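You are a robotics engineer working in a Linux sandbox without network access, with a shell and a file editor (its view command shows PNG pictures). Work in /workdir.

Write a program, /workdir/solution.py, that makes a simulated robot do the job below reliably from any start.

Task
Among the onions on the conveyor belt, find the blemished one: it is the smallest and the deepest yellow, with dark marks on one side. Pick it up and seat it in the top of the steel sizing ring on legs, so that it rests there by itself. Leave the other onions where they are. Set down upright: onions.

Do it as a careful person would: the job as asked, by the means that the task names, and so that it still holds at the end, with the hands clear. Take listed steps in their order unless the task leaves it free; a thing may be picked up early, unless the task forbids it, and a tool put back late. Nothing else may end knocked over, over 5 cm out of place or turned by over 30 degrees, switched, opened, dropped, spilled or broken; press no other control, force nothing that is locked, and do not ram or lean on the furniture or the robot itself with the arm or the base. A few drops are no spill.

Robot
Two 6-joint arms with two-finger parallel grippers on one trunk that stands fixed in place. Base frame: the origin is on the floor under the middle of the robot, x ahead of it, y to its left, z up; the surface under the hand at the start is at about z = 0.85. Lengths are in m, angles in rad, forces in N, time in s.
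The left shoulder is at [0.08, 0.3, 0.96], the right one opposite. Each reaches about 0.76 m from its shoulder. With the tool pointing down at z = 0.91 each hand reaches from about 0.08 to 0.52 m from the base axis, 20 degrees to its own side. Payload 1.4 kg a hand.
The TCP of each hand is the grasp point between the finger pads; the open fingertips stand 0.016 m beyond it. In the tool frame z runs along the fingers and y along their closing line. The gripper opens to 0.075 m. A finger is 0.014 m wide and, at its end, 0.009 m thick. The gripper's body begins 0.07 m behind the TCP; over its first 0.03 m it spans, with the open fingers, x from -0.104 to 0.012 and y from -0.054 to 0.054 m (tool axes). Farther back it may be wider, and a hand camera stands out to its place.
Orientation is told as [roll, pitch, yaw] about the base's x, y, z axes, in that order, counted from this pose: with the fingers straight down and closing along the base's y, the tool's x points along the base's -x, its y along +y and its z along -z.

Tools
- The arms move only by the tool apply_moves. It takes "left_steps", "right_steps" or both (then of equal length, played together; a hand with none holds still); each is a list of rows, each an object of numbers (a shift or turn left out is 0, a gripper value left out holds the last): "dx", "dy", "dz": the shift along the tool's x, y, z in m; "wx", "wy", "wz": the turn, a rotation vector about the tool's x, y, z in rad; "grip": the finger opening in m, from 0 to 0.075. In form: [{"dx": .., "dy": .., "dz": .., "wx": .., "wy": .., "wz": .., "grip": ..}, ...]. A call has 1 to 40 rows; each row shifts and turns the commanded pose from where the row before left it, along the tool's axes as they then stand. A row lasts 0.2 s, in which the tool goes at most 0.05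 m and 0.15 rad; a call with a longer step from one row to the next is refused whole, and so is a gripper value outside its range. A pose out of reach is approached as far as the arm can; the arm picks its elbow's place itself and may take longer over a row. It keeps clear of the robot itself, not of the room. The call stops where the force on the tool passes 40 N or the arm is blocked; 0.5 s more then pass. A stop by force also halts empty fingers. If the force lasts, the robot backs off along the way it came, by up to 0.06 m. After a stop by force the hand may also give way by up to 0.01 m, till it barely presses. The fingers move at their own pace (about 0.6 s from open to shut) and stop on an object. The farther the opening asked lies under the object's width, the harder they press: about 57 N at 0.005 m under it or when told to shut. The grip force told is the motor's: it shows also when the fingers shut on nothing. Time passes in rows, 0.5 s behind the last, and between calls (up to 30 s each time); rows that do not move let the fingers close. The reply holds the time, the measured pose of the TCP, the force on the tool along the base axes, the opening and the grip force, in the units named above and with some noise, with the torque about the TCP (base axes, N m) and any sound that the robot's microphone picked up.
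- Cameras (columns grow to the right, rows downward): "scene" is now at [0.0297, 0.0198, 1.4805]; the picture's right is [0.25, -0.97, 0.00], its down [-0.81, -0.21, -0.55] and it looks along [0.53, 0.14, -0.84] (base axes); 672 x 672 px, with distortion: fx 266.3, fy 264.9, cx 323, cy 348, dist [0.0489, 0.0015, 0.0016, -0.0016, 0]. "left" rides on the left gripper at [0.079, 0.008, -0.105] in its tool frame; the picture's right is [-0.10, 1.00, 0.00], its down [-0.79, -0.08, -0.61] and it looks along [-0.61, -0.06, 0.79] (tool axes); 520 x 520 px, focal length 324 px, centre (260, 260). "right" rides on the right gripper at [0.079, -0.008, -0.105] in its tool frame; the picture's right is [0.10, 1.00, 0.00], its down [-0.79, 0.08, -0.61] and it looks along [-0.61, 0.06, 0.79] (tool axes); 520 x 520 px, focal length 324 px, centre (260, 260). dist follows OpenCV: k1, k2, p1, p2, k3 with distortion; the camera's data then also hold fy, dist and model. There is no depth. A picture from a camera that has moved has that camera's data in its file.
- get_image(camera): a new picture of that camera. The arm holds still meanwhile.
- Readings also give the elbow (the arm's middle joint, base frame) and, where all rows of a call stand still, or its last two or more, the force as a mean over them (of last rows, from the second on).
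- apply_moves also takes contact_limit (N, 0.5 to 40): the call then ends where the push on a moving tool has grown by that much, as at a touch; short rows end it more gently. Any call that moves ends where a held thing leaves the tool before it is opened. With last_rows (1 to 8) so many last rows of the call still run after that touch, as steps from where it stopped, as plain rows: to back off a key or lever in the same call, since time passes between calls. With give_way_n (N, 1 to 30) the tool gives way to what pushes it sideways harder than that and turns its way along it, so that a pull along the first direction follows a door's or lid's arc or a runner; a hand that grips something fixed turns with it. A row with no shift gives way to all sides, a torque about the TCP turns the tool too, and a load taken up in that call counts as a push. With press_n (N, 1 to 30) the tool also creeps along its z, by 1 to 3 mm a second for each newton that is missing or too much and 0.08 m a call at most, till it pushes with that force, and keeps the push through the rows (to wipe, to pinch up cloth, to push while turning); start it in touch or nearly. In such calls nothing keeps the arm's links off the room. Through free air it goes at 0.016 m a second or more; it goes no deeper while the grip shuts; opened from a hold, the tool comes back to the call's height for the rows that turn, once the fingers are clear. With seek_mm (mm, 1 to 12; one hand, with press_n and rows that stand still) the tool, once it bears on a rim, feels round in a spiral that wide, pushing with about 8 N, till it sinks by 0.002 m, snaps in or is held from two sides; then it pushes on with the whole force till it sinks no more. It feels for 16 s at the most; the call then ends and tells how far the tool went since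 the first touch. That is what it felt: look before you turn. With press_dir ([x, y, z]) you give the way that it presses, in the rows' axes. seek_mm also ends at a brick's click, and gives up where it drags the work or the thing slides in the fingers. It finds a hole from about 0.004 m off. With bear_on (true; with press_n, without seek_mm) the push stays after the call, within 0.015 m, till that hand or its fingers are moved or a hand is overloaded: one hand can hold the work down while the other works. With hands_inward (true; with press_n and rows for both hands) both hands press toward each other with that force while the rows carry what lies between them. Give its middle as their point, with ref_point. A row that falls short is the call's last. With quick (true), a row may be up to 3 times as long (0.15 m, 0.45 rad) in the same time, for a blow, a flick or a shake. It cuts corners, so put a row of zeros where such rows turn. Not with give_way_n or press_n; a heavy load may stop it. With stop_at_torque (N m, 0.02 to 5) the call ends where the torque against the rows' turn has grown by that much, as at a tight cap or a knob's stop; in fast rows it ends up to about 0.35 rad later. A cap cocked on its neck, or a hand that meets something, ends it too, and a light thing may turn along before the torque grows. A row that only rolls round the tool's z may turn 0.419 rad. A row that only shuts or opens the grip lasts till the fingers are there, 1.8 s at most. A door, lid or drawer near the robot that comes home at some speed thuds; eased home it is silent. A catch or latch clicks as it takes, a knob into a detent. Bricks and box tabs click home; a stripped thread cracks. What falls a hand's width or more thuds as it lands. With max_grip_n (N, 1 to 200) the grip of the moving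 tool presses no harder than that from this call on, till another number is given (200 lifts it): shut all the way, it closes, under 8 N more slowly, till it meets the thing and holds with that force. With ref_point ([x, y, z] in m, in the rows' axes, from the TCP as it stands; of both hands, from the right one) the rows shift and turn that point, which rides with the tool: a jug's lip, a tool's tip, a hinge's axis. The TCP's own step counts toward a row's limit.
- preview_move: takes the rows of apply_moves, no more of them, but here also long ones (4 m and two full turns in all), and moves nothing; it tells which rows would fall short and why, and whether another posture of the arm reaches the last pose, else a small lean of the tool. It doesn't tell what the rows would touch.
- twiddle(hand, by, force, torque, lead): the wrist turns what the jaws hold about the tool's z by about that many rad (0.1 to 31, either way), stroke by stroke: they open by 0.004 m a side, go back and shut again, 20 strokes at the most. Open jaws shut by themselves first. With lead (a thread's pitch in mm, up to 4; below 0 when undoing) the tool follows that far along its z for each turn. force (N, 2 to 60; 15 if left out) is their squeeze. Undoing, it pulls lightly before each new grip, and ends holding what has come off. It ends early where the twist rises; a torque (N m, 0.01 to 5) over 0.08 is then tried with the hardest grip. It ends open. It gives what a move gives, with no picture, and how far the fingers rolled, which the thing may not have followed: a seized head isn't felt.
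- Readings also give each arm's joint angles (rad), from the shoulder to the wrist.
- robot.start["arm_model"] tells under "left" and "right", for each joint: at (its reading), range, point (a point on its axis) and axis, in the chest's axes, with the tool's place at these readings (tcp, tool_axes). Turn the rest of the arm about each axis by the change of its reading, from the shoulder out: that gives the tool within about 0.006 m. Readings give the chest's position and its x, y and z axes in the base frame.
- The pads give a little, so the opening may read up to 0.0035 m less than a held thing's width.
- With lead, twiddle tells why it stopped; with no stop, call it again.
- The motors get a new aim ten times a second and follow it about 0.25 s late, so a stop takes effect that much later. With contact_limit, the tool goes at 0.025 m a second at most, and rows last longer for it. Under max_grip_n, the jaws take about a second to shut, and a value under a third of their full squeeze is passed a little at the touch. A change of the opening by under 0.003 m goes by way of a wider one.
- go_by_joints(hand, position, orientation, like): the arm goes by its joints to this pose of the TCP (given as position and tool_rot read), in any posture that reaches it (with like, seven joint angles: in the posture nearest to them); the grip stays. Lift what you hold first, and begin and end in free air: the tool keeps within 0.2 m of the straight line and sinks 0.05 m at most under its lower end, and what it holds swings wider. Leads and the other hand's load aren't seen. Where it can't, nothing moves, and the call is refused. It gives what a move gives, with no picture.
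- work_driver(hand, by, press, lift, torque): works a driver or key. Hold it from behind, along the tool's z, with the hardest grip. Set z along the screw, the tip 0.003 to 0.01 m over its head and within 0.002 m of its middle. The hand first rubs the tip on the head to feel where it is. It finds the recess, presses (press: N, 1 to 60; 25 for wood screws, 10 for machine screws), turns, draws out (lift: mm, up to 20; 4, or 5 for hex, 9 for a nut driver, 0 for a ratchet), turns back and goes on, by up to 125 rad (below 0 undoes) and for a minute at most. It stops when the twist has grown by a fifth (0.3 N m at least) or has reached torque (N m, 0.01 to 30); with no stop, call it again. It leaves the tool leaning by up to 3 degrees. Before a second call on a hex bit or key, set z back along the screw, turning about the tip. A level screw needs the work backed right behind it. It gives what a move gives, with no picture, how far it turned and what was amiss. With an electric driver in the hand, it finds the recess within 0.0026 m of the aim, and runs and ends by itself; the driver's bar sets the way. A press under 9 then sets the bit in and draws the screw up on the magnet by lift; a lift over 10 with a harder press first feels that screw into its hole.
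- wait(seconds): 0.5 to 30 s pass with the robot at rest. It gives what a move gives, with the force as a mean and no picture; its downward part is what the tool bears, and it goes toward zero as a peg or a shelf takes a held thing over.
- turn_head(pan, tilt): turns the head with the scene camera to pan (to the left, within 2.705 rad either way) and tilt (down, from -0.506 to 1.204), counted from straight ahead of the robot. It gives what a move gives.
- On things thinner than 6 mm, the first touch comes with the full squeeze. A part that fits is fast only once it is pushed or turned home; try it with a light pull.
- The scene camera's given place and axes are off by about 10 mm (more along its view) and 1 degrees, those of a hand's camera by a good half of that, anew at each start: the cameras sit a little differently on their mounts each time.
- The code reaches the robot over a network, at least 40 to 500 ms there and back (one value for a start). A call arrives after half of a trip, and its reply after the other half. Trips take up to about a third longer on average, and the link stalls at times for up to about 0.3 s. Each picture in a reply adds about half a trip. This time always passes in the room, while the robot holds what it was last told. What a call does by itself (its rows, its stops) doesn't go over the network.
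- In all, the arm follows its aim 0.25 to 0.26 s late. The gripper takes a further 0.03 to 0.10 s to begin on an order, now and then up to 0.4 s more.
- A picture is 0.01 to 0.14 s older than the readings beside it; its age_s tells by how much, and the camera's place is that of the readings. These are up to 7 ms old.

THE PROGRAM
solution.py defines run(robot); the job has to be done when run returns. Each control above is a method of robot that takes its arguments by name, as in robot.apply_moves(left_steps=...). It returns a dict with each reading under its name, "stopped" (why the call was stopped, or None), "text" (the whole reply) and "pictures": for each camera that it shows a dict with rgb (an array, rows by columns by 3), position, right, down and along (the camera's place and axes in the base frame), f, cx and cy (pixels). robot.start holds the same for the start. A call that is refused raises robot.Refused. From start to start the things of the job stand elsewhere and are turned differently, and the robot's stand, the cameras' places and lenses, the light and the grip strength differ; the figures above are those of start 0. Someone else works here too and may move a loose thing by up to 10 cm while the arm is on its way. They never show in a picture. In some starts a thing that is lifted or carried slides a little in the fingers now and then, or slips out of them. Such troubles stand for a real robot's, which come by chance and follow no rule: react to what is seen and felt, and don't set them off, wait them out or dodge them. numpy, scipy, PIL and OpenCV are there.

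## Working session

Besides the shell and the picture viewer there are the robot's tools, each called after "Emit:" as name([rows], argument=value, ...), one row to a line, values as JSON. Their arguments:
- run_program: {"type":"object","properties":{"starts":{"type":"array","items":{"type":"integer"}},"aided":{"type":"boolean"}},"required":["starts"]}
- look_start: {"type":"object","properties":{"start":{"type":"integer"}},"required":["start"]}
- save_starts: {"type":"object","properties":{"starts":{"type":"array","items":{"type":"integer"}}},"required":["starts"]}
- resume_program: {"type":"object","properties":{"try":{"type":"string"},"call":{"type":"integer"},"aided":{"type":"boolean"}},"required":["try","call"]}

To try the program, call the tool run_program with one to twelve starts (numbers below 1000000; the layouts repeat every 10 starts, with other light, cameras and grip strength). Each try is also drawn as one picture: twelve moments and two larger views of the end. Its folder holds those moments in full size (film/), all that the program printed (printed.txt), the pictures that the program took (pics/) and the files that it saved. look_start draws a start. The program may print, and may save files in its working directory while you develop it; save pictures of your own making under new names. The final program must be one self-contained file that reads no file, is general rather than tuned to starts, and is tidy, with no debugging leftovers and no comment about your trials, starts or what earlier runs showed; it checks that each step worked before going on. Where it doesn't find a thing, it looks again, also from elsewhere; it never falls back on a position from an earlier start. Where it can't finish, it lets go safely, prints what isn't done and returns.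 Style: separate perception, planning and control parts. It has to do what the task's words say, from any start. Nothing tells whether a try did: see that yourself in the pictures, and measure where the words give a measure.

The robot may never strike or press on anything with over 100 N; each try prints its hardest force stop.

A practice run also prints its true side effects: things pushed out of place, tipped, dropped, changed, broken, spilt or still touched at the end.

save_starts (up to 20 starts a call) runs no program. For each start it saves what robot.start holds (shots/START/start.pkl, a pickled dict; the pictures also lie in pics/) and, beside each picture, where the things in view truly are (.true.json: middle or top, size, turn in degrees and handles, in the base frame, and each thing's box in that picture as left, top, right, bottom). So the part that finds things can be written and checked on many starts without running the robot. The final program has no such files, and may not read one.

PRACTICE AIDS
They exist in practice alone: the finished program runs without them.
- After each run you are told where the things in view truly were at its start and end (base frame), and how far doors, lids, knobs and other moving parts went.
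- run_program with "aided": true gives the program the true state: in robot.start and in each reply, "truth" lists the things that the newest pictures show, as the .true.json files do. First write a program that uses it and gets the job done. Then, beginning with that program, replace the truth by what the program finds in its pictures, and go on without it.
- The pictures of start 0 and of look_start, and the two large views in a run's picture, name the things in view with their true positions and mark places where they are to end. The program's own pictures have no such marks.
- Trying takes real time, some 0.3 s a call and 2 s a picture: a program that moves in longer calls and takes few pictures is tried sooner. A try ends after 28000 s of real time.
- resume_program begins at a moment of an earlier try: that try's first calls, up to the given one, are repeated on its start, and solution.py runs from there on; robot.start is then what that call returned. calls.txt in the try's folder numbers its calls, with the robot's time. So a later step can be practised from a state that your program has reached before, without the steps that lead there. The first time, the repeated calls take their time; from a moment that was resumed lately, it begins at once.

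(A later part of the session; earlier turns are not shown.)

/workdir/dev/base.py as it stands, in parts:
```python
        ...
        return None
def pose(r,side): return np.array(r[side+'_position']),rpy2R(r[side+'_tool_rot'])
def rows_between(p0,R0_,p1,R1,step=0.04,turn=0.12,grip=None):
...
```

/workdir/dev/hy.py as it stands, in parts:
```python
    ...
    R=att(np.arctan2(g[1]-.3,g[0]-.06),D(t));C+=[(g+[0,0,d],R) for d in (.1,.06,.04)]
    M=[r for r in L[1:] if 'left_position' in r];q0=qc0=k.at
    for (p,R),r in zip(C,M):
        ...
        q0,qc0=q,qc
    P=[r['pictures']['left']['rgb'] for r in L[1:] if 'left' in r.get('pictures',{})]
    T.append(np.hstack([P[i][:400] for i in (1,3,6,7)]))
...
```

View /workdir/pics/a.png

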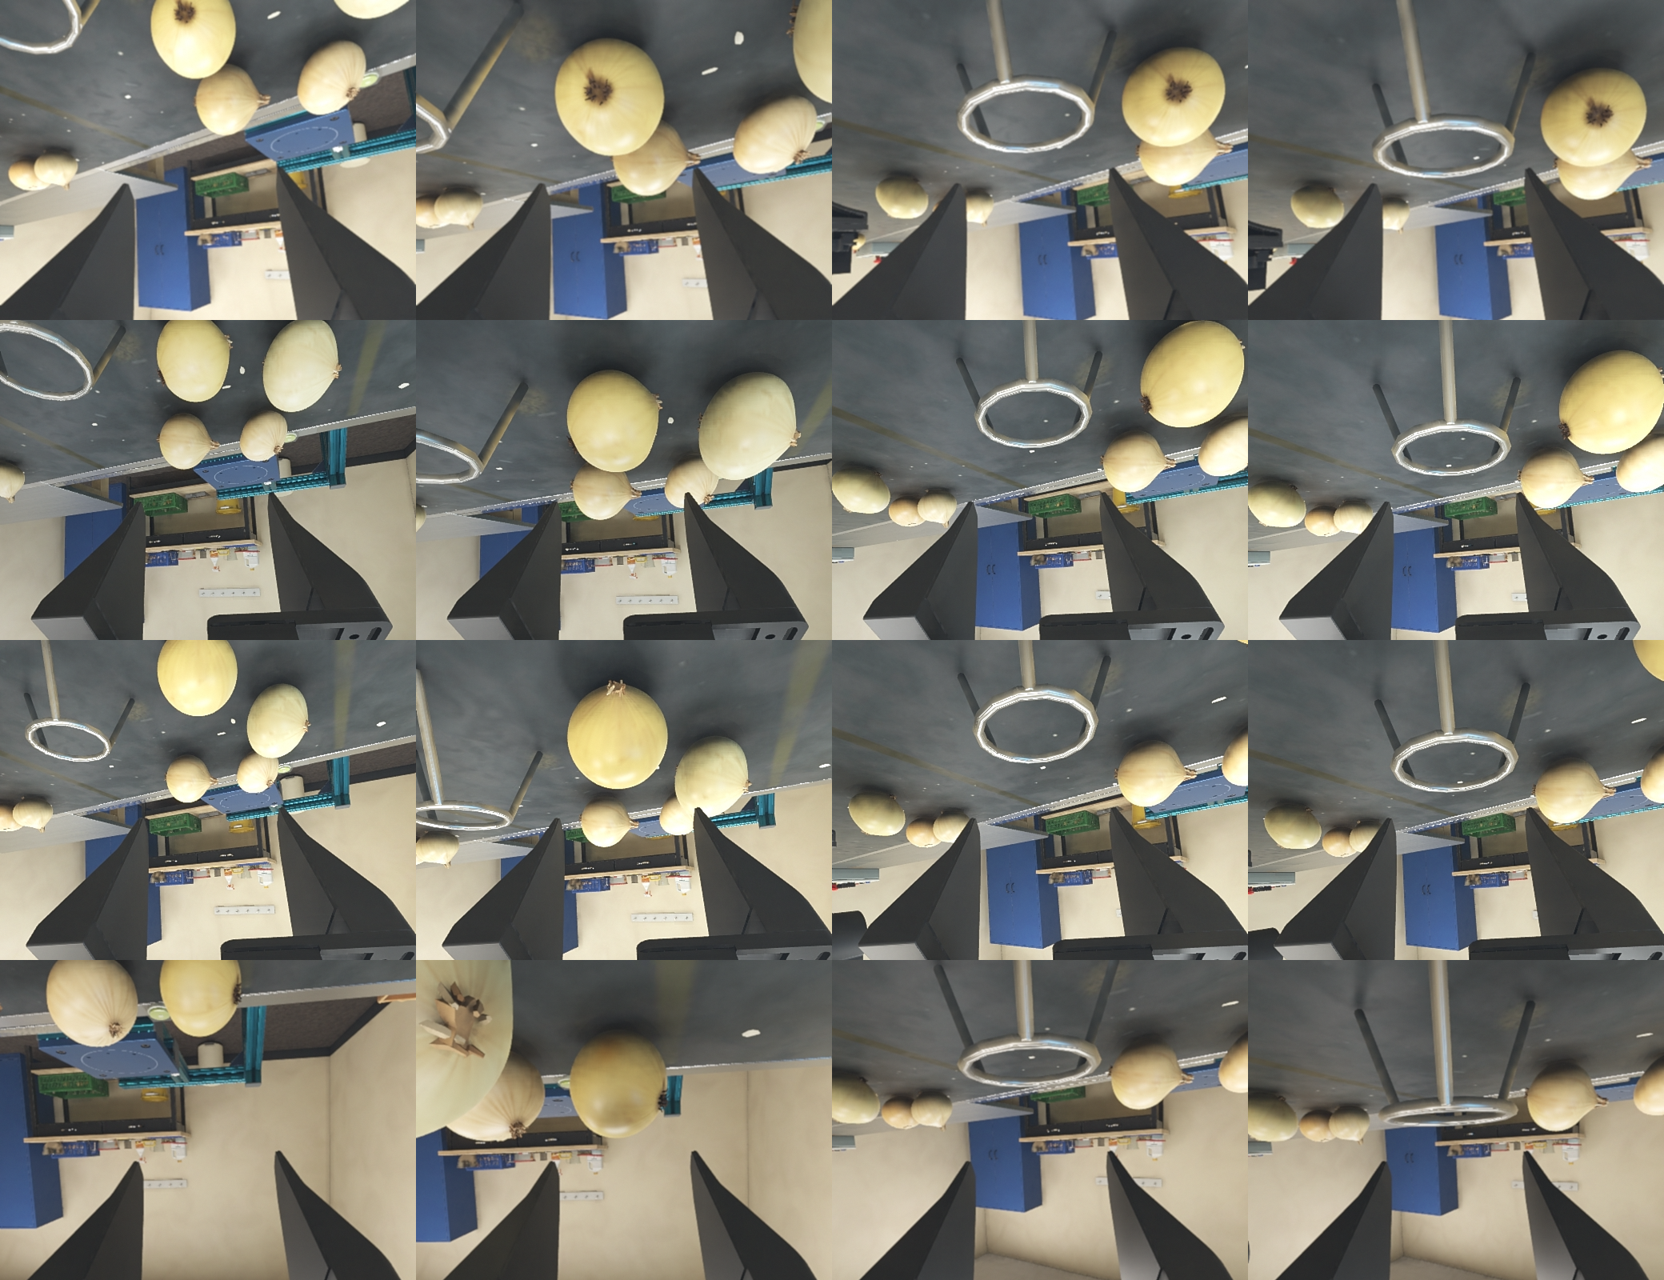

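```bash
cd /workdir/dev; cat > p0_head.py <<'EOF'
"""Find the blemished onion on the belt and seat it, upright, in the sizing ring.

The head camera surveys the belt, a planner picks the hand and its attitude, and
the hand's own camera guides the grasp and the seating.  Lengths are in m,
angles in rad, and places in the base frame unless said otherwise.
"""
from dataclasses import dataclass

import cv2
import numpy as np
from scipy.spatial.transform import Rotation

# The things of the job.
BELT_Z = 0.85
ONION_RADIUS = 0.0318           # of the blemished onion's outline
RING_RADIUS = 0.032             # to the middle of the wire
RING_WIRE = 0.0035              # radius of the wire
RING_Z = BELT_Z + 0.0705
RING_FOOT = 0.066               # how far out the legs stand

# The gripper, in its tool frame.
OPEN = 0.075
FINGER_OUTLINE = np.array([     # as the hand camera sees it; y counts from the pad
    [-0.0420, 0.0000, -0.0355], [-0.0270, 0.0000, -0.0137], [-0.0200, 0.0000, -0.0030],
    [-0.0113, 0.0000, 0.0062], [-0.0058, 0.0000, 0.0133], [0.0047, 0.0000, 0.0148],
    [0.0060, 0.0015, 0.0148], [0.0060, 0.0030, 0.0126], [0.0060, 0.0049, 0.0010],
    [0.0060, 0.0069, -0.0114], [0.0060, 0.0090, -0.0174], [0.0060, 0.0140, -0.0295],
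    [0.0060, 0.0260, -0.0570], [-0.0300, 0.0260, -0.0700], [-0.0600, 0.0000, -0.0600]])
FINGER_TIP = 6                  # row of the outline's apex

UP = np.array([0.0, 0.0, 1.0])
TOOL_DOWN = np.diag([-1.0, 1.0, -1.0])


class Setback(Exception):
    """A step did not work out; the message says which."""


# ---------------------------------------------------------------- geometry

def unit(v):
    return v / np.linalg.norm(v, axis=-1, keepdims=True)


def rotation(vector):
    return cv2.Rodrigues(np.asarray(vector, float))[0]


def rotation_vector(matrix):
    return Rotation.from_matrix(matrix).as_rotvec()


def attitude(heading, tilt):
    """Tool axes with the fingers leaning by tilt from straight down toward heading."""
    return rotation([0, 0, heading]) @ rotation([0, -tilt, 0]) @ TOOL_DOWN


def tool_pose(reading, side):
    axes = Rotation.from_euler("xyz", reading[side + "_tool_rot"]).as_matrix() @ TOOL_DOWN
    return np.array(reading[side + "_position"], float), axes


def circle(count):
    angles = np.arange(count) * 2 * np.pi / count
    return np.c_[np.cos(angles), np.sin(angles)]


def grid(xs, ys, zs):
    return np.stack(np.meshgrid(xs, ys, zs, indexing="ij"), -1).reshape(-1, 3)


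def span(reach, step):
    count = int(round(reach / step))
    return np.arange(-count, count + 1) * step


def robust_solve(design, values, weights, scale, prior=None):
    """Linear least squares that drops outliers; returns the solution and the residuals."""
    damping = np.diag(np.full(design.shape[1], 1e-6) if prior is None else prior)
    residuals = values - np.median(values[weights > 0])
    for width in scale * np.array([6.0, 4.0, 3.0, 2.0, 1.5, 1.0, 1.0]):
        weighted = design.T * (weights / (1 + (residuals / width) ** 2) ** 2)
        solution = np.linalg.solve(weighted @ design + damping, weighted @ values)
        residuals = values - design @ solution
    return solution, residuals


EOF
cat > p1_perc.py <<'EOF'
# -------------------------------------------------------------- perception

@dataclass
class Onion:
    centre: np.ndarray
    radius: float
    depth_of_yellow: float


class View:
    """A picture with its camera; things are measured by sampling it at points in space."""

    def __init__(self, picture):
        self.position = np.array(picture["position"], float)
        self.axes = Rotation.from_matrix(
            np.array([picture["right"], picture["down"], picture["along"]]).T).as_matrix()
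        self.focal = np.array([picture["f"], picture.get("fy", picture["f"])])
        self.middle = np.array([picture["cx"], picture["cy"]]) - 0.5
        self.distortion = picture.get("dist", np.zeros(5))
        self.rgb = cv2.GaussianBlur(np.asarray(picture["rgb"], np.float32), (0, 0), 0.7)
        self.grey = self.rgb.mean(axis=2)
        self.yellow = self.rgb[..., :2].mean(axis=2) - self.rgb[..., 2]
        self.clear = np.ones(self.grey.shape, np.float32)

    def project(self, points):
        local = (points - self.position) @ self.axes
        x, y = np.moveaxis(local[..., :2] / np.maximum(local[..., 2:], 1e-3), -1, 0)
        k1, k2, p1, p2, k3 = self.distortion
        r2 = x * x + y * y
        gain = 1 + r2 * (k1 + r2 * (k2 + r2 * k3))
        pixels = np.stack([x * gain + 2 * p1 * x * y + p2 * (r2 + 2 * x * x),
                           y * gain + 2 * p2 * x * y + p1 * (r2 + 2 * y * y)], -1)
        return np.where(r2[..., None] < 6, pixels * self.focal + self.middle, -99.0)

    def sample(self, points, *images):
        """Each image's values at the points (an array of rows by columns by 3); 0 outside."""
        pixels = self.project(points).astype(np.float32)
        return [cv2.remap(image, pixels, None, cv2.INTER_LINEAR) for image in images]

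    def hide(self, outline, margin=3):
        """Marks what lies within an outline in space as hidden."""
        polygon = [np.int32(np.round(self.project(outline)))]
        cv2.fillPoly(self.clear, polygon, 0)
        cv2.polylines(self.clear, polygon, True, 0, 2 * margin)

    def pixel_size(self, point):
        return np.linalg.norm(point - self.position) / self.focal[0]

    def across(self, centres, count):
        """Unit vectors all round each centre, square to the line of sight."""
        sight = unit(centres - self.position)
        first = unit(np.cross(self.axes[:, 1], sight))
        return circle(count) @ np.stack([first, np.cross(sight, first)], -2)

    def contrast(self, image, points, outward, gap, scale):
        """How well (-1 to 1) each outline has a higher value inside than outside."""
        inside, seen_inside = self.sample(points - gap * outward, image, self.clear)
        outside, seen_outside = self.sample(points + gap * outward, image, self.clear)
        seen = (seen_inside * seen_outside) > 0.99
        step = inside - outside
        votes = seen * step / (np.abs(step) + scale)
        return votes.sum(axis=1) / np.maximum(seen.sum(axis=1), 0.7 * seen.shape[1])

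    def edges(self, image, points, outward, reach):
        """Offset along outward, and fall per pixel, of the steepest fall near each point."""
        pitch = 0.5 * self.pixel_size(points.mean(axis=0))
        offsets = span(reach + 2 * pitch, pitch)
        profile, seen = self.sample(points[:, None] + offsets[:, None] * outward[:, None],
                                    image, self.clear)
        fall = (profile[:, :-2] - profile[:, 2:]) * (seen[:, :-2] * seen[:, 2:] > 0.99)
        peak = 1 + fall[:, 1:-1].argmax(axis=1)
        before, top, after = (fall[np.arange(len(fall)), peak + i] for i in (-1, 0, 1))
        fraction = 0.5 * (after - before) / np.maximum(2 * top - before - after, 1e-6)
        proper = (top >= np.maximum(before, after)) & (np.minimum(before, after) > 0)
        return offsets[peak + 1] + np.clip(fraction, -1, 1) * pitch, top * proper


def peaks(places, scores, least, apart, most):
    """The best places that score at least so much and lie apart from one another."""
    found = []
    scores = scores.copy()
    while scores.max() >= least and len(found) < most:
        found.append(places[scores.argmax()])
        scores[np.linalg.norm(places - found[-1], axis=1) < apart] = -np.inf
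    return found


def onion_scores(view, centres, radius, gap):
    scores = []
    for part in np.array_split(centres, 1 + len(centres) // 20000):
        outward = view.across(part, 24)
        scores.append(view.contrast(view.yellow, part[:, None] + radius * outward,
                                    outward, gap, 12.0))
    return np.concatenate(scores)


def trace_onion(view, centre, radius):
    """Fits a round outline near the guess: (centre, radius) at the guess's range, or None."""
    count = 90
    design = np.c_[circle(count), np.ones(count)]
    tolerance = max(0.0008, 0.5 * view.pixel_size(centre))
    for reach in (0.007, 0.004, 0.003):
        outward = view.across(centre, count)
        offsets, falls = view.edges(view.yellow, centre + radius * outward, outward, reach)
        weights = np.clip((falls - 1.0) / 4.0, 0, 1)
        if weights.sum() < 0.2 * count:
            return None
        change, residuals = robust_solve(design, offsets, weights, 1.5 * tolerance)
        centre = centre + (design[:, :2] @ change[:2]) @ outward * 2 / count
        radius += change[2]
    support = np.mean((weights > 0.2) & (np.abs(residuals) < 2 * tolerance))
    return (centre, radius) if support > 0.4 else None


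def depth_of_yellow(view, centre, radius):
    """How deep a yellow the skin is: the lack of blue, less where the hue turns orange."""
    outward = view.across(centre, 48)
    points = centre + radius * np.linspace(0.4, 0.85, 6)[:, None, None] * outward
    colours, seen = view.sample(points, view.rgb, view.clear)
    colours = colours[seen > 0.99] + 5.0
    if len(colours) < 40:
        return 0.0
    red, green, blue = np.log(colours).T
    return float(np.median(green - blue))


def ball_on_sight_line(view, centre, outline_radius, radius):
    """Where a ball of the given radius lies if it shows this outline."""
    sight = centre - view.position
    sine = outline_radius / np.hypot(outline_radius, np.linalg.norm(sight))
    return view.position + unit(sight) * radius / sine


def survey_onions(view):
    """All onions that the head camera shows on the belt."""
    places = grid(np.arange(0.33, 0.92, 0.005), span(0.85, 0.005), [BELT_Z + 0.034])
    yellow, = view.sample(places.reshape(-1, len(span(0.85, 0.005)), 3), view.yellow)
    places = places[yellow.ravel() > 10]
    if not len(places):
        return []
    onions = []
    for guess in peaks(places, onion_scores(view, places, 0.034, 0.007), 0.33, 0.05, 24):
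        outline = trace_onion(view, guess, 0.034)
        if outline is None or not 0.026 < outline[1] < 0.045:
            continue
        centre, radius = outline
        sight = centre - view.position
        stretch = (view.position[2] - BELT_Z) / (radius - sight[2])
        onions.append(Onion(view.position + stretch * sight, stretch * radius,
                            depth_of_yellow(view, centre, radius)))
    return onions


def ring_outline(view, centres, normal, count):
    """Points on the middle of the wire, and the way outward from them in the picture."""
    first = unit(np.cross([0.0, 1.0, 0.0], normal))
    spokes = circle(count) @ np.array([first, np.cross(normal, first)])
    points = centres[..., None, :] + RING_RADIUS * spokes
    outward = unit(np.cross(np.cross(normal, spokes), points - view.position))
    facing = np.sign((centres - view.position) @ normal)
    return points, outward * facing[..., None, None]


def ring_scores(view, centres, gap):
    """How well each place shows a wire that is brighter than what is on both its sides."""
    brightness = np.log(view.grey + 10)
    scores = []
    for part in np.array_split(centres, 1 + len(centres) // 20000):
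        points, outward = ring_outline(view, part, UP, 24)
        scores.append(np.minimum(*(view.contrast(brightness, points + gap * way, way, gap, 0.3)
                                   for way in (outward, -outward))))
    return np.concatenate(scores)


def survey_ring(view):
    """The middle of the ring as the head camera shows it, or None."""
    places = grid(np.arange(0.33, 0.85, 0.003), span(0.6, 0.003), [RING_Z])
    found = peaks(places, ring_scores(view, places, 0.004), 0.35, 0.05, 1)
    if not found:
        return None
    places = found[0] + grid(span(0.004, 0.0005), span(0.004, 0.0005), [0.0])
    return places[ring_scores(view, places, 0.004).argmax()]


def trace_ring(view, centre):
    """Fits the ring's outer outline near the guess: (centre, normal), or None."""
    count = 96
    normal = UP
    for reach in (0.005, 0.003, 0.002, 0.0015, 0.0015):
        points, outward = ring_outline(view, centre, normal, count)
        offsets, falls = view.edges(view.grey, points + RING_WIRE * outward, outward, reach)
        weights = np.clip((falls - 2.0) / 8.0, 0, 1)
        if weights.sum() < 0.2 * count:
            return None
        design = np.c_[outward, np.cross(points - centre, outward)[:, :2]]
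        change, residuals = robust_solve(design, offsets, weights, 0.0006,
                                         prior=[1e-4, 1e-4, 1e-4, 2e-4, 2e-4])
        centre = centre + change[:3]
        normal = rotation([*change[3:], 0.0]) @ normal
    support = np.mean((weights > 0.2) & (np.abs(residuals) < 0.0007))
    return (centre, normal) if support > 0.4 and normal[2] > 0.97 else None


def finger_outlines(opening):
    return [(FINGER_OUTLINE + [0, opening / 2, 0]) * [1, way, 1] for way in (-1, 1)]


class HandCamera:
    """Turns a hand's pictures into views whose camera is placed truly to the fingers."""

    def __init__(self, start, side):
        position, axes = tool_pose(start, side)
        view = View(start["pictures"][side])
        self.turn = axes.T @ view.axes
        self.given_place = axes.T @ (view.position - position)
        self.place = self.given_place

    def tool(self, picture):
        """The tool's pose as it was read with the picture."""
        view = View(picture)
        axes = view.axes @ self.turn.T
        return view.position - axes @ self.given_place, axes

    def view(self, picture, opening):
        position, axes = self.tool(picture)
        view = View(picture)
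        view.position = position + axes @ self.place
        for outline in finger_outlines(opening):
            view.hide(position + outline @ axes.T)
        return view

    def calibrate(self, pictures, opening):
        """Finds the camera's place on the hand from the fingers' outlines in the pictures."""
        views = [View(picture) for picture in pictures]
        for view in views:
            view.axes = self.turn
        for reach in (45, 6):
            projector, pull, quality = np.zeros((3, 3)), np.zeros(3), 1.0
            for view in views:
                view.position = self.place
            for outline in finger_outlines(opening):
                pixels = views[0].project(outline)
                shift, score = self._match(views, pixels[2:12], reach)
                tip = (pixels[FINGER_TIP] + shift - views[0].middle) / views[0].focal
                ray = unit(self.turn @ [*tip, 1.0])
                off_ray = np.eye(3) - np.outer(ray, ray)
                projector += off_ray
                pull += off_ray @ outline[FINGER_TIP]
                quality = min(quality, score)
            self.place = np.linalg.solve(projector, pull)
        if quality < 0.35 or np.linalg.norm(self.place - self.given_place) > 0.025:
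            self.place = self.given_place
            return False
        return True

    @staticmethod
    def _match(views, polyline, reach):
        """The shift in pixels that lays a polyline on edges of all views, and its score."""
        scores = []
        for view in views:
            slope_x, slope_y = (cv2.Sobel(view.rgb, -1, *way) / 8 for way in ((1, 0), (0, 1)))
            for start, end in zip(polyline[:-1], polyline[1:]):
                along = unit(end - start)
                edge = np.linalg.norm(slope_x * along[1] - slope_y * along[0], axis=2)
                edge = np.float32(edge / (edge + 6))
                count = 1 + int(np.linalg.norm(end - start) / 2)
                for point in np.linspace(start, end, count, endpoint=False):
                    scores.append(cv2.getRectSubPix(edge, (2 * reach + 1,) * 2, tuple(point)))
        fine = cv2.resize(np.mean(scores, axis=0), None, fx=5, fy=5, interpolation=cv2.INTER_CUBIC)
        _, score, _, place = cv2.minMaxLoc(fine)
        return (np.array(place) - 2) / 5 - reach, score


def places_near(view, guess, reach, step):
    """Places round the guess, finely spaced across the line of sight and coarsely along it."""
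    sight = guess - view.position
    first = unit(np.cross(view.axes[:, 1], sight))
    frame = np.array([first, unit(np.cross(sight, first)), unit(sight)])
    depth = min(reach, 0.4 * np.linalg.norm(sight))
    return guess + grid(span(reach, step), span(reach, step), span(depth, 2.5 * step)) @ frame


def locate_onion(view, guess, reach):
    """The deepest yellow onion that a hand's view shows near the guess, or None."""
    places = places_near(view, guess, reach, 0.003)
    onions = []
    for place in peaks(places, onion_scores(view, places, ONION_RADIUS, 0.003), 0.3, 0.03, 4):
        outline = trace_onion(view, place, ONION_RADIUS)
        if outline is not None:
            centre = ball_on_sight_line(view, *outline, ONION_RADIUS)
            if np.linalg.norm(centre - guess) < 1.5 * reach:
                onions.append(Onion(centre, ONION_RADIUS, depth_of_yellow(view, *outline)))
    return max(onions, key=lambda onion: onion.depth_of_yellow, default=None)


def locate_ring(view, guess, reach):
    """The ring's (centre, normal) in a hand's view, near the guess, or None."""
    places = places_near(view, guess, reach, 0.002)
    for place in peaks(places, ring_scores(view, places, 0.003), 0.2, 0.01, 3):
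        ring = trace_ring(view, place)
        if ring is not None:
            return ring
    return None


EOF
cat > t_scene.py <<'EOF'
exec(open('p0_head.py').read()+open('p1_perc.py').read())
import pickle,json,time,sys
np.set_printoptions(precision=1,suppress=True,linewidth=200)
for i in range(int(sys.argv[1]),int(sys.argv[2]),int(sys.argv[3])):
    s=pickle.load(open(f'../shots/{i}/start.pkl','rb'));t0=time.time();v=View(s['pictures']['scene'])
    T=json.load(open(f'../shots/{i}/pics/000_scene.true.json'))['things']
    O=survey_onions(v);g=survey_ring(v)
    G=np.array([t['top'] for t in T if 'top' in t][0]);out=[]
    for o in O:
        t=min([t for t in T if 'onion' in t['name']],key=lambda t:np.linalg.norm(t['centre']-o.centre));d=np.linalg.norm(t['centre']-o.centre)
        tag='FALSE%s'%np.round(o.centre*100) if d>.05 else '*' if 'ble' in t['name'] else 'R' if t['centre'][1]<-.2 else ''
        if tag=='*': e=(o.centre-t['centre'])*1e3
        out.append((-o.depth_of_yellow,'%s%.1f/%.2f'%(tag,o.radius*1e3,o.depth_of_yellow)))
    print(i,'%.1fs'%(time.time()-t0),e[:2],None if g is None else (g-G)[:2]*1e3-e[:2],len([t for t in T if 'onion' in t['name'] and 'box' in t]),len(O),' '.join(x[1] for x in sorted(out)))
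EOF
python3 t_scene.py 0 40 1
```

```text
0 1.7s [-0.7 14.3] [0.2 2.7] 6 6 *31.8/0.28 35.6/0.22 R31.6/0.17 34.4/0.17 33.8/0.16 R29.7/0.14
1 1.4s [-9.2  3.9] [ 3.2 -0.9] 7 9 FALSE[83. 69. 88.]29.9/0.42 FALSE[88. 63. 88.]34.6/0.40 FALSE[84. 49. 88.]31.3/0.38 *32.1/0.35 36.0/0.27 R32.3/0.25 R34.1/0.22 34.2/0.22 34.9/0.21
2 1.5s [  8.7 -11.9] [1.3 0.9] 6 7 FALSE[81. 58. 88.]32.2/0.44 FALSE[83. 39. 88.]28.7/0.42 *32.5/0.34 35.7/0.29 33.6/0.22 33.8/0.22 FALSE[85.  9. 88.]33.0/0.10
3 1.5s [20.2 -1.6] [ 0.3 -1.4] 6 8 FALSE[86. 65. 88.]29.6/0.39 FALSE[86. 44. 88.]31.3/0.38 *33.2/0.31 37.0/0.24 R33.6/0.18 34.6/0.17 35.3/0.17 R32.0/0.17
4 1.4s [ -6.9 -16.9] [2.4 5.9] 7 10 FALSE[88. 56. 89.]39.0/0.38 FALSE[88. 47. 89.]39.5/0.36 *31.2/0.29 FALSE[87. 66. 88.]34.4/0.27 35.5/0.21 R35.1/0.19 R33.0/0.17 35.5/0.16 R33.9/0.16 33.5/0.15
5 1.6s [ 0.  17.3] [ 1.  -1.3] 7 7 FALSE[85. 73. 88.]28.4/0.37 *32.2/0.30 36.4/0.22 R33.4/0.20 R34.0/0.19 34.5/0.18 34.6/0.16
6 1.5s [16.2 10.7] [ 0.3 -3.7] 6 8 FALSE[89. 68. 88.]30.5/0.35 *33.7/0.29 R35.7/0.25 FALSE[79.  3. 89.]36.7/0.23 R34.4/0.19 34.3/0.17 34.7/0.16 FALSE[91. 16. 88.]30.2/0.03
7 1.5s [ 23.6 -15.4] [-1.6  3.4] 6 8 FALSE[86. 63. 88.]30.5/0.40 FALSE[88. 43. 88.]29.3/0.37 *31.7/0.36 36.3/0.25 R28.3/0.22 R33.8/0.19 34.1/0.19 35.6/0.18
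8 1.4s [ -7.  -10.1] [1.  4.1] 6 8 FALSE[82. 62. 88.]30.5/0.43 FALSE[82. 42. 88.]31.3/0.41 *31.1/0.36 35.3/0.26 35.4/0.20 R32.5/0.19 R31.2/0.19 33.4/0.19
9 1.5s [-2.2 -1.8] [-5.3 -1.7] 7 9 FALSE[86. 71. 88.]29.1/0.41 FALSE[85. 49. 88.]30.4/0.38 *32.3/0.32 36.2/0.25 R34.6/0.25 R32.5/0.24 R33.8/0.22 35.0/0.21 34.4/0.20
10 1.5s [-19.5   2.3] [4.5 2.7] 6 8 FALSE[81. 66. 88.]28.8/0.42 FALSE[82. 45. 88.]27.6/0.39 *31.4/0.31 34.9/0.27 R31.7/0.22 R29.6/0.21 33.5/0.20 33.5/0.20
11 1.6s [16.8 -2.1] [-1.3 -1.4] 7 7 FALSE[89. 70. 88.]27.2/0.37 *32.7/0.27 36.7/0.20 R32.5/0.17 34.6/0.15 R34.8/0.15 37.9/0.13
12 1.6s [5.  7.9] [-0.5  0.6] 4 6 FALSE[87. 62. 88.]30.2/0.37 FALSE[85. 40. 88.]30.2/0.34 *32.4/0.27 35.7/0.21 31.8/0.16 33.9/0.15
13 1.4s [-1.3 11.6] [-1.7  0.4] 6 8 FALSE[86. 66. 88.]31.1/0.37 FALSE[85. 44. 88.]31.1/0.36 *32.5/0.27 36.1/0.20 34.4/0.14 37.8/0.14 R32.2/0.13 R30.3/0.12
14 1.3s [-5.8 -9.3] [0.3 1.3] 7 9 FALSE[89. 70. 88.]26.9/0.37 FALSE[90. 51. 89.]43.0/0.34 *31.4/0.34 R35.1/0.27 R34.1/0.23 35.8/0.23 R34.0/0.19 34.8/0.18 33.7/0.17
15 1.3s [ 0.2 -2.1] [0.8 2.1] 7 7 FALSE[84. 67. 88.]30.6/0.41 *32.1/0.32 36.1/0.24 R33.8/0.19 33.9/0.19 35.8/0.18 R34.0/0.18
16 1.3s [12.5  2.1] [-0.5 -0.6] 6 8 FALSE[85. 68. 88.]29.7/0.38 *33.0/0.30 R36.3/0.25 FALSE[78.  2. 89.]36.4/0.24 R33.9/0.19 34.1/0.18 34.1/0.17 R36.3/0.08
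17 1.5s [-12.1   5.3] [1.6 3.2] 6 8 FALSE[83. 65. 88.]28.9/0.41 FALSE[88. 60. 88.]33.0/0.41 *31.1/0.37 35.3/0.26 R30.1/0.21 34.6/0.20 R32.3/0.20 33.3/0.19
18 1.5s [-1.8 13.2] [ 1.8 -1.7] 6 8 FALSE[86. 49. 89.]41.7/0.38 FALSE[82. 67. 88.]31.5/0.36 *32.3/0.31 36.5/0.22 R32.6/0.17 R30.8/0.16 34.6/0.15 34.6/0.15
19 1.3s [-24.5 -12.6] [7.  0.6] 7 9 FALSE[82. 66. 88.]28.8/0.38 FALSE[86. 60. 89.]35.1/0.36 *32.0/0.28 36.1/0.22 R34.8/0.21 R34.3/0.21 R34.4/0.18 34.4/0.18 35.0/0.18
20 1.4s [6.7 1.8] [-1.7 -2.8] 6 8 FALSE[85. 66. 88.]31.1/0.40 FALSE[92. 61. 88.]32.9/0.38 *32.5/0.29 36.4/0.24 R30.9/0.20 34.6/0.18 R33.3/0.18 35.0/0.18
21 1.4s [8.1 6.5] [ 0.4 -2.5] 7 7 FALSE[86. 70. 88.]31.6/0.36 *32.9/0.33 36.8/0.22 R32.6/0.21 R35.0/0.18 34.7/0.18 36.1/0.17
22 1.6s [  4.4 -15. ] [-2.9  0.5] 6 6 FALSE[87. 61. 88.]31.8/0.35 FALSE[80. 62. 88.]30.1/0.34 *33.8/0.28 37.0/0.21 34.5/0.16 35.2/0.15
23 1.7s [ 1.2 -1.9] [ 1.3 -0.6] 6 8 FALSE[84. 65. 88.]29.9/0.39 FALSE[73. 67. 88.]29.4/0.36 *31.9/0.32 36.2/0.24 R30.9/0.18 R33.3/0.18 34.3/0.18 34.2/0.17
24 1.5s [-8.7 -4. ] [0.2 3. ] 7 9 FALSE[89. 60. 89.]37.1/0.36 FALSE[89. 50. 89.]37.1/0.36 *31.3/0.34 R34.0/0.26 R34.5/0.24 35.2/0.23 R33.6/0.19 35.0/0.18 33.8/0.17
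25 1.3s [-2.4 -3.9] [2.4 1.4] 7 10 FALSE[83. 68. 88.]32.7/0.38 FALSE[88. 72. 88.]27.9/0.38 FALSE[91. 65. 88.]29.0/0.37 FALSE[85. 48. 88.]30.3/0.36 *31.5/0.35 35.6/0.24 R33.2/0.23 R33.6/0.20 33.6/0.19 32.5/0.19
26 1.3s [ 8.3 -3. ] [-0.3  0. ] 6 9 FALSE[91. 65. 88.]30.5/0.38 FALSE[86. 67. 88.]29.1/0.38 *33.0/0.28 R36.0/0.23 FALSE[77.  1. 89.]36.3/0.22 R34.2/0.18 34.6/0.17 34.5/0.16 R36.3/0.05
27 1.3s [-15.4 -22.8] [4.4 4.3] 6 7 FALSE[82. 60. 88.]28.2/0.38 *31.5/0.30 35.7/0.20 R30.6/0.17 33.7/0.15 35.3/0.14 R33.3/0.14
28 1.4s [  1.9 -13. ] [ 1.1 -1. ] 6 7 FALSE[85. 64. 88.]28.4/0.39 *32.4/0.33 36.8/0.22 R33.8/0.18 R31.6/0.17 34.8/0.17 34.7/0.16
29 1.5s [-9.1  2.2] [ 8.1 -5.7] 7 9 FALSE[82. 68. 88.]32.1/0.39 FALSE[88. 64. 88.]32.6/0.39 *31.9/0.30 R35.0/0.24 36.0/0.24 R34.6/0.23 R34.3/0.20 34.1/0.19 33.9/0.19
30 1.4s [-13.8   1. ] [8.8 4. ] 6 7 FALSE[82. 65. 88.]28.9/0.42 *31.6/0.32 35.2/0.26 R30.2/0.22 R32.3/0.22 33.9/0.20 33.6/0.19
31 1.5s [21.2  2.2] [-1.2 -0.7] 7 8 FALSE[88. 69. 88.]30.2/0.40 FALSE[92. 72. 88.]32.9/0.35 *32.9/0.33 36.9/0.23 R33.3/0.22 R35.1/0.19 34.6/0.19 36.6/0.18
32 1.3s [-12.3   6.3] [2.3 0.7] 5 5 FALSE[83. 61. 88.]29.3/0.39 *32.0/0.31 35.0/0.24 33.2/0.18 33.2/0.18
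33 1.3s [ 35.2 -12.2] [-3.2 -4.3] 6 7 *33.9/0.29 38.3/0.23 FALSE[ 76. -39.  88.]34.8/0.19 FALSE[ 62. -38.  88.]32.2/0.18 36.7/0.17 36.0/0.17 FALSE[88. 14. 88.]27.9/0.11
34 1.3s [-2.1 11.3] [ 0.6 -0.8] 7 8 FALSE[91. 72. 88.]30.4/0.37 *32.3/0.33 R35.3/0.25 36.5/0.23 R35.6/0.22 R34.3/0.19 36.4/0.18 34.5/0.18
35 1.3s [12.7 -8.9] [-0.2  1.4] 7 9 FALSE[86. 68. 88.]29.8/0.40 FALSE[91. 62. 88.]34.9/0.39 FALSE[87. 47. 88.]29.6/0.38 *32.0/0.33 36.0/0.25 R33.6/0.22 R33.8/0.20 34.0/0.19 35.9/0.19
36 1.6s [14.  -1.4] [1.5 0.4] 6 7 FALSE[92. 57. 89.]40.3/0.34 *32.8/0.26 R35.2/0.21 FALSE[78.  2. 89.]35.9/0.19 R33.6/0.15 34.1/0.14 34.2/0.13
37 1.6s [-14.2  -5.7] [2.7 2.2] 6 8 FALSE[81. 62. 88.]33.3/0.47 FALSE[81. 42. 88.]33.1/0.45 *31.6/0.41 35.5/0.30 R27.2/0.27 34.0/0.24 R32.9/0.24 33.8/0.24
38 1.3s [-20.5 -10. ] [0.5 1. ] 6 7 FALSE[84. 64. 88.]28.5/0.38 *32.2/0.30 36.5/0.19 R31.6/0.16 R33.8/0.15 37.0/0.13 34.8/0.12
39 1.5s [ 0.6 -5.6] [ 7.4 -3.4] 7 9 FALSE[83. 69. 88.]28.4/0.36 FALSE[90. 65. 88.]29.1/0.35 *31.9/0.25 R35.1/0.21 36.2/0.20 R33.5/0.18 R34.5/0.16 34.6/0.15 34.3/0.15
```

```bash
cd /workdir/dev; cat > t_feat.py <<'EOF'
exec(open('p0_head.py').read()+open('p1_perc.py').read())
import pickle,json,time,sys
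np.set_printoptions(precision=2,suppress=True,linewidth=200)
G={}
for i in range(40):
    s=pickle.load(open(f'../shots/{i}/start.pkl','rb'));v=View(s['pictures']['scene'])
    T=json.load(open(f'../shots/{i}/pics/000_scene.true.json'))['things']
    B=np.array([t['top'] for t in T if 'top' in t][0])
    for o in survey_onions(v):
        t=min([t for t in T if 'onion' in t['name']],key=lambda t:np.linalg.norm(t['centre']-o.centre));d=np.linalg.norm(t['centre']-o.centre)
        tag=('box' if o.centre[1]>.33 else 'unk') if d>.05 else 'target' if 'ble' in t['name'] else str(np.round((t['centre']-B)[:2],2))
        out=v.across(o.centre,48);col,=v.sample(o.centre+o.radius*np.linspace(.4,.85,6)[:,None,None]*out,v.rgb);r,g,b=np.log(col.reshape(-1,3)+5).T
        off,f=v.edges(v.yellow,o.centre+o.radius*out,out,.005)
        sc=onion_scores(v,o.centre[None],o.radius,.006)[0]
        gin,=v.sample(o.centre+o.radius*.6*out[None],v.grey);gout,=v.sample(o.centre+o.radius*1.35*out[None],v.grey)
        G.setdefault(tag,[]).append([np.median(r-g),np.median(r-g)/np.median(g-b),sc,np.mean((abs(off)<.002)&(f>4)),np.median(gin)/100,np.mean(gout<.55*np.median(gin)),o.radius*100])
for k,a in G.items(): print(k,len(a),'\n   ',np.min(a,0),'\n   ',np.max(a,0))
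EOF
python3 t_feat.py
cat > t_hand.py <<'EOF'
exec(open('p0_head.py').read()+open('p1_perc.py').read())
import pickle,json,time,sys
np.set_printoptions(precision=1,suppress=True,linewidth=200)
for n in (2,5,8,9):
    L=pickle.load(open(f'../runs/004_start{n}/log.pkl','rb'));s=L[0]
    o=np.array([t['centre'] for t in s['truth'] if t['name'].startswith('blem')][0]);g=np.array([t['top'] for t in s['truth'] if 'top' in t][0]);g[2]=RING_Z
    P=[r['pictures']['left'] for r in L[1:] if 'left' in r.get('pictures',{})]
    hc=HandCamera(s,'left');w=s['left_gripper_width']
    for ps in ([s['pictures']['left']],P[:1],P[:3]):
        t0=time.time();hc.place=hc.given_place;print(hc.calibrate(ps,w),(hc.place-hc.given_place)*1e3,'%.1f'%(time.time()-t0),end=' | ')
    print()
    for i,p in enumerate(P):
        v=hc.view(p,w);t0=time.time()
        a=locate_onion(v,o,.06) if i<5 else None;t1=time.time();b=locate_ring(v,g,.04) if i in(0,5,6,7) else None
        print('  ',i,None if a is None else ((a.centre-o)*1e3,round(a.depth_of_yellow,2)),None if b is None else ((b[0]-g)*1e3,np.degrees(b[1][:2])),'%.1f %.1f'%(t1-t0,time.time()-t1))
EOF
python3 t_hand.py
```

```text
target 40 
    [-0.02 -0.07  0.8   0.83  1.71  0.71  3.11] 
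    [0.12 0.34 0.84 1.   2.18 1.   3.39]
[0.2  0.02] 36 
    [-0.02 -0.11  0.73  0.81  1.74  0.69  3.49] 
    [0.12 0.4  0.8  0.96 2.21 0.81 3.83]
[0.12 0.17] 40 
    [-0.06 -0.48  0.67  0.65  1.82  1.    3.32] 
    [0.08 0.36 0.79 0.85 2.3  1.   3.6 ]
[0.25 0.12] 40 
    [-0.03 -0.23  0.63  0.44  1.73  0.77  3.18] 
    [0.11 0.49 0.77 0.67 2.2  0.92 3.79]
[ 0.21 -0.35] 35 
    [-0.03 -0.2   0.49  0.48  1.69  0.67  3.16] 
    [0.1  0.43 0.74 0.73 2.22 0.88 3.51]
[ 0.06 -0.34] 35 
    [-0.05 -0.29  0.42  0.42  1.59  1.    2.72] 
    [0.08 0.34 0.8  0.77 2.23 1.   3.63]
box 68 
    [0.12 0.33 0.28 0.19 0.87 0.   2.69] 
    [0.38 0.96 0.58 0.48 1.74 0.27 4.3 ]
unk 9 
    [0.01 0.05 0.26 0.23 0.8  0.   2.79] 
    [0.13 1.48 0.78 0.88 2.15 1.   3.67]
[ 0.2  -0.43] 10 
    [0.01 0.22 0.38 0.42 1.03 0.02 3.3 ] 
    [0.11 0.52 0.76 0.88 1.97 0.88 3.63]
True [-7.4  1.3  6.9] 0.6 | True [-7.3  1.1  6.7] 0.5 | True [-7.4  1.2  6.9] 1.2 | 
   0 None None 0.3 0.4
   1 (array([ 70.2, -11.4,  31.6]), 0.29) None 0.2 0.0
   2 (array([-3. ,  0.8,  9.6]), 0.33) None 0.2 0.0
   3 (array([-2.5,  0.6,  7.8]), 0.37) None 0.2 0.0
   4 (array([-3. , -0.4,  8.3]), 0.41) None 0.3 0.0
   5 None (array([ 11.4, -12.7,  -3.9]), array([-0.1, -0.5])) 0.0 0.5
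   6 None (array([ 11.1, -12.8,  -0.4]), array([-0.4, -0.6])) 0.0 0.6
   7 None (array([ 11.7, -13.9,   0.8]), array([ 0.2, -0.8])) 0.0 0.5
True [  4.5   2.7 -12.2] 0.4 | True [  4.3   2.7 -11.6] 0.4 | True [  4.3   2.7 -11.7] 1.2 | 
   0 (array([-3.5, -5.6, -4.7]), 0.28) None 0.3 0.6
   1 (array([ 2.2, -2.5, -0.8]), 0.29) None 0.3 0.0
   2 (array([ 9. , -6.2, -9.1]), 0.33) None 0.3 0.0
   3 (array([ 16.3, -10. , -15. ]), 0.37) None 0.3 0.0
   4 (array([ 15.1,  -9.7, -12. ]), 0.38) None 0.3 0.0
   5 None (array([16.5, -7.3, -9.7]), array([ 1.2, -2.1])) 0.0 0.5
   6 None (array([15.7, -7.4, -6.1]), array([ 0.7, -1.9])) 0.0 0.6
   7 None (array([13.3, -4.8, -2.6]), array([ 2.7, -1.1])) 0.0 0.6
True [-0.3 -2.  -6.8] 0.4 | True [-0.5 -2.1 -6.3] 0.4 | True [-0.4 -2.1 -6.5] 1.1 | 
   0 (array([-8.4, -5.8, -1.9]), 0.33) None 0.3 0.4
   1 (array([-4.9, -0.9,  1.7]), 0.37) None 0.2 0.0
   2 (array([ 30.4, -23.1, -33.7]), 0.41) None 0.2 0.0
   3 (array([ 25.4, -20.2, -21.6]), 0.43) None 0.2 0.0
   4 (array([ 25.7, -21.5, -19.1]), 0.44) None 0.2 0.0
   5 None (array([ 12.6,  -7.8, -10.5]), array([ 1.5, -0.9])) 0.0 0.4
   6 None (array([12.3, -7.8, -6.5]), array([ 1.2, -1.5])) 0.0 0.5
   7 None (array([11.1, -5.5, -3.4]), array([ 3.2, -0.5])) 0.0 0.4
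True [8.  1.4 2.9] 0.4 | True [7.9 1.3 3.5] 0.4 | True [7.9 1.3 3.5] 1.3 | 
   0 (array([56.5, -1.4, -4.7]), 0.36) None 0.3 0.6
   1 (array([7. , 3. , 7.2]), 0.36) None 0.3 0.0
   2 (array([33. , -4.8, -8.1]), 0.43) None 0.3 0.0
   3 (array([30.1, -6.7, -1.4]), 0.46) None 0.3 0.0
   4 (array([30.1, -8.1,  1.5]), 0.45) None 0.3 0.0
   5 None (array([17.1, -9.6,  0.4]), array([-1.3, -2. ])) 0.0 0.5
   6 None (array([ 18.5, -12.4,   1.9]), array([-0.6, -2.5])) 0.0 0.6
   7 None (array([ 97.8, -38.1,  21.5]), array([-3.3, -2.4])) 0.0 0.6
```

```bash
cd /workdir/dev; cat > t_draw.py <<'EOF'
exec(open('p0_head.py').read()+open('p1_perc.py').read())
import pickle,json,time,sys
from PIL import Image
np.set_printoptions(precision=1,suppress=True,linewidth=200)
T=[]
for n in (2,5,8,9):
    L=pickle.load(open(f'../runs/004_start{n}/log.pkl','rb'));s=L[0]
    o=np.array([t['centre'] for t in s['truth'] if t['name'].startswith('blem')][0]);g=np.array([t['top'] for t in s['truth'] if 'top' in t][0]);g[2]=RING_Z
    P=[r['pictures']['left'] for r in L[1:] if 'left' in r.get('pictures',{})]
    hc=HandCamera(s,'left');w=s['left_gripper_width'];hc.calibrate(P[:1],w);row=[]
    for i in (1,2,3,7):
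        v=hc.view(P[i],w);im=P[i]['rgb'].copy()
        def dr(X,c): 
            for u in v.project(X): cv2.circle(im,tuple(np.int32(np.round(u))),1,c,-1)
        if i<5:
            a=locate_onion(v,o,.06);dr(a.centre+ONION_RADIUS*1.02*v.across(a.centre,30),(255,0,0));dr(o+ONION_RADIUS*1.02*v.across(o,30),(0,255,0))
            print(n,i,np.linalg.norm(a.centre-v.position)*1e3,np.linalg.norm(o-v.position)*1e3)
        else:
            b=locate_ring(v,g,.04);p,out=ring_outline(v,*b,30);dr(p+RING_WIRE*out,(255,0,0));p,out=ring_outline(v,g,UP,30);dr(p+RING_WIRE*out,(0,255,0))
        row.append(im[:260,100:450])
    T.append(np.hstack(row))
Image.fromarray(np.vstack(T)).save('../pics/a.png')
EOF
python3 t_draw.py
```

```text
2 1 284.8032889275478 249.95510718855655
2 2 200.02935892870468 208.47766645347002
2 3 168.8060799527854 175.19997139595839
5 1 271.69927899122945 268.8928682880892
5 2 240.43313158834093 226.44131039008232
5 3 217.84250300598512 193.7980669574557
8 1 254.35688470654054 258.5071300072787
8 2 268.76502721085086 218.196013519245
8 3 223.5816392245881 185.32421717568988
9 1 247.7399161125922 245.39695744036658
9 2 239.31134824589583 205.35264778813777
9 3 205.7285835779019 175.57922867499028
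```

View /workdir/pics/a.png

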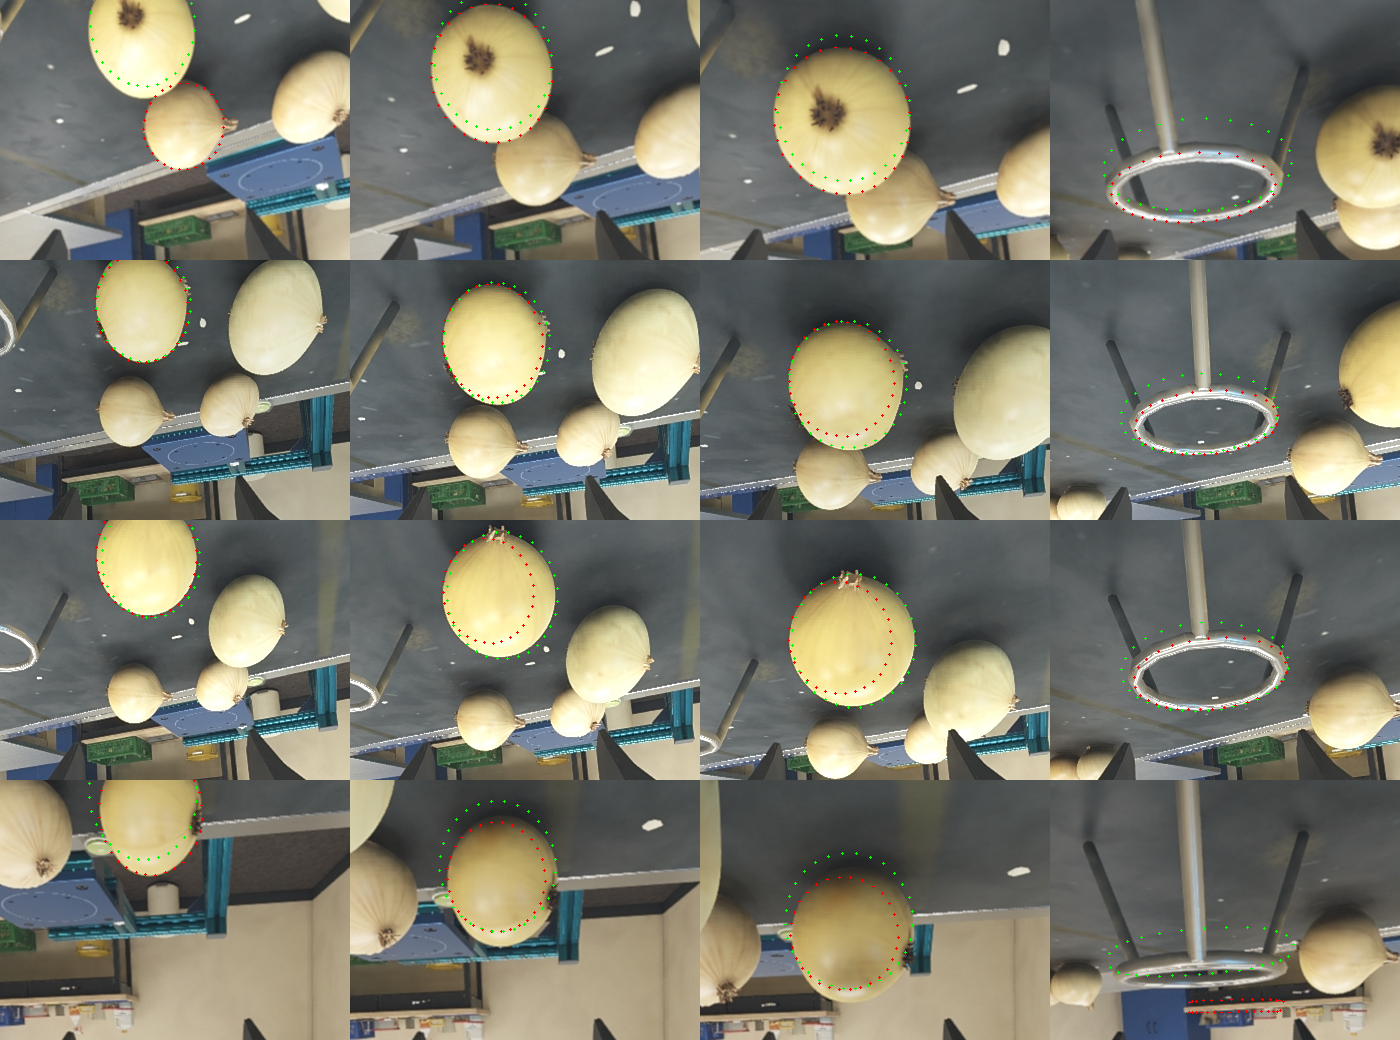

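```bash
cd /workdir/dev; python3 -c "
import pickle,cv2,numpy as np
from PIL import Image
T=[]
for n in (2,5,8,9):
    L=pickle.load(open(f'../runs/004_start{n}/log.pkl','rb'));P=[r['pictures']['left'] for r in L[1:] if 'left' in r.get('pictures',{})]
    T.append(cv2.resize(P[7]['rgb'][105:225,145:355],None,fx=3.5,fy=3.5,interpolation=cv2.INTER_CUBIC))
Image.fromarray(np.vstack([np.hstack(T[:2]),np.hstack(T[2:])])).save('../pics/a.png')
"
```

```text
(no output)
```

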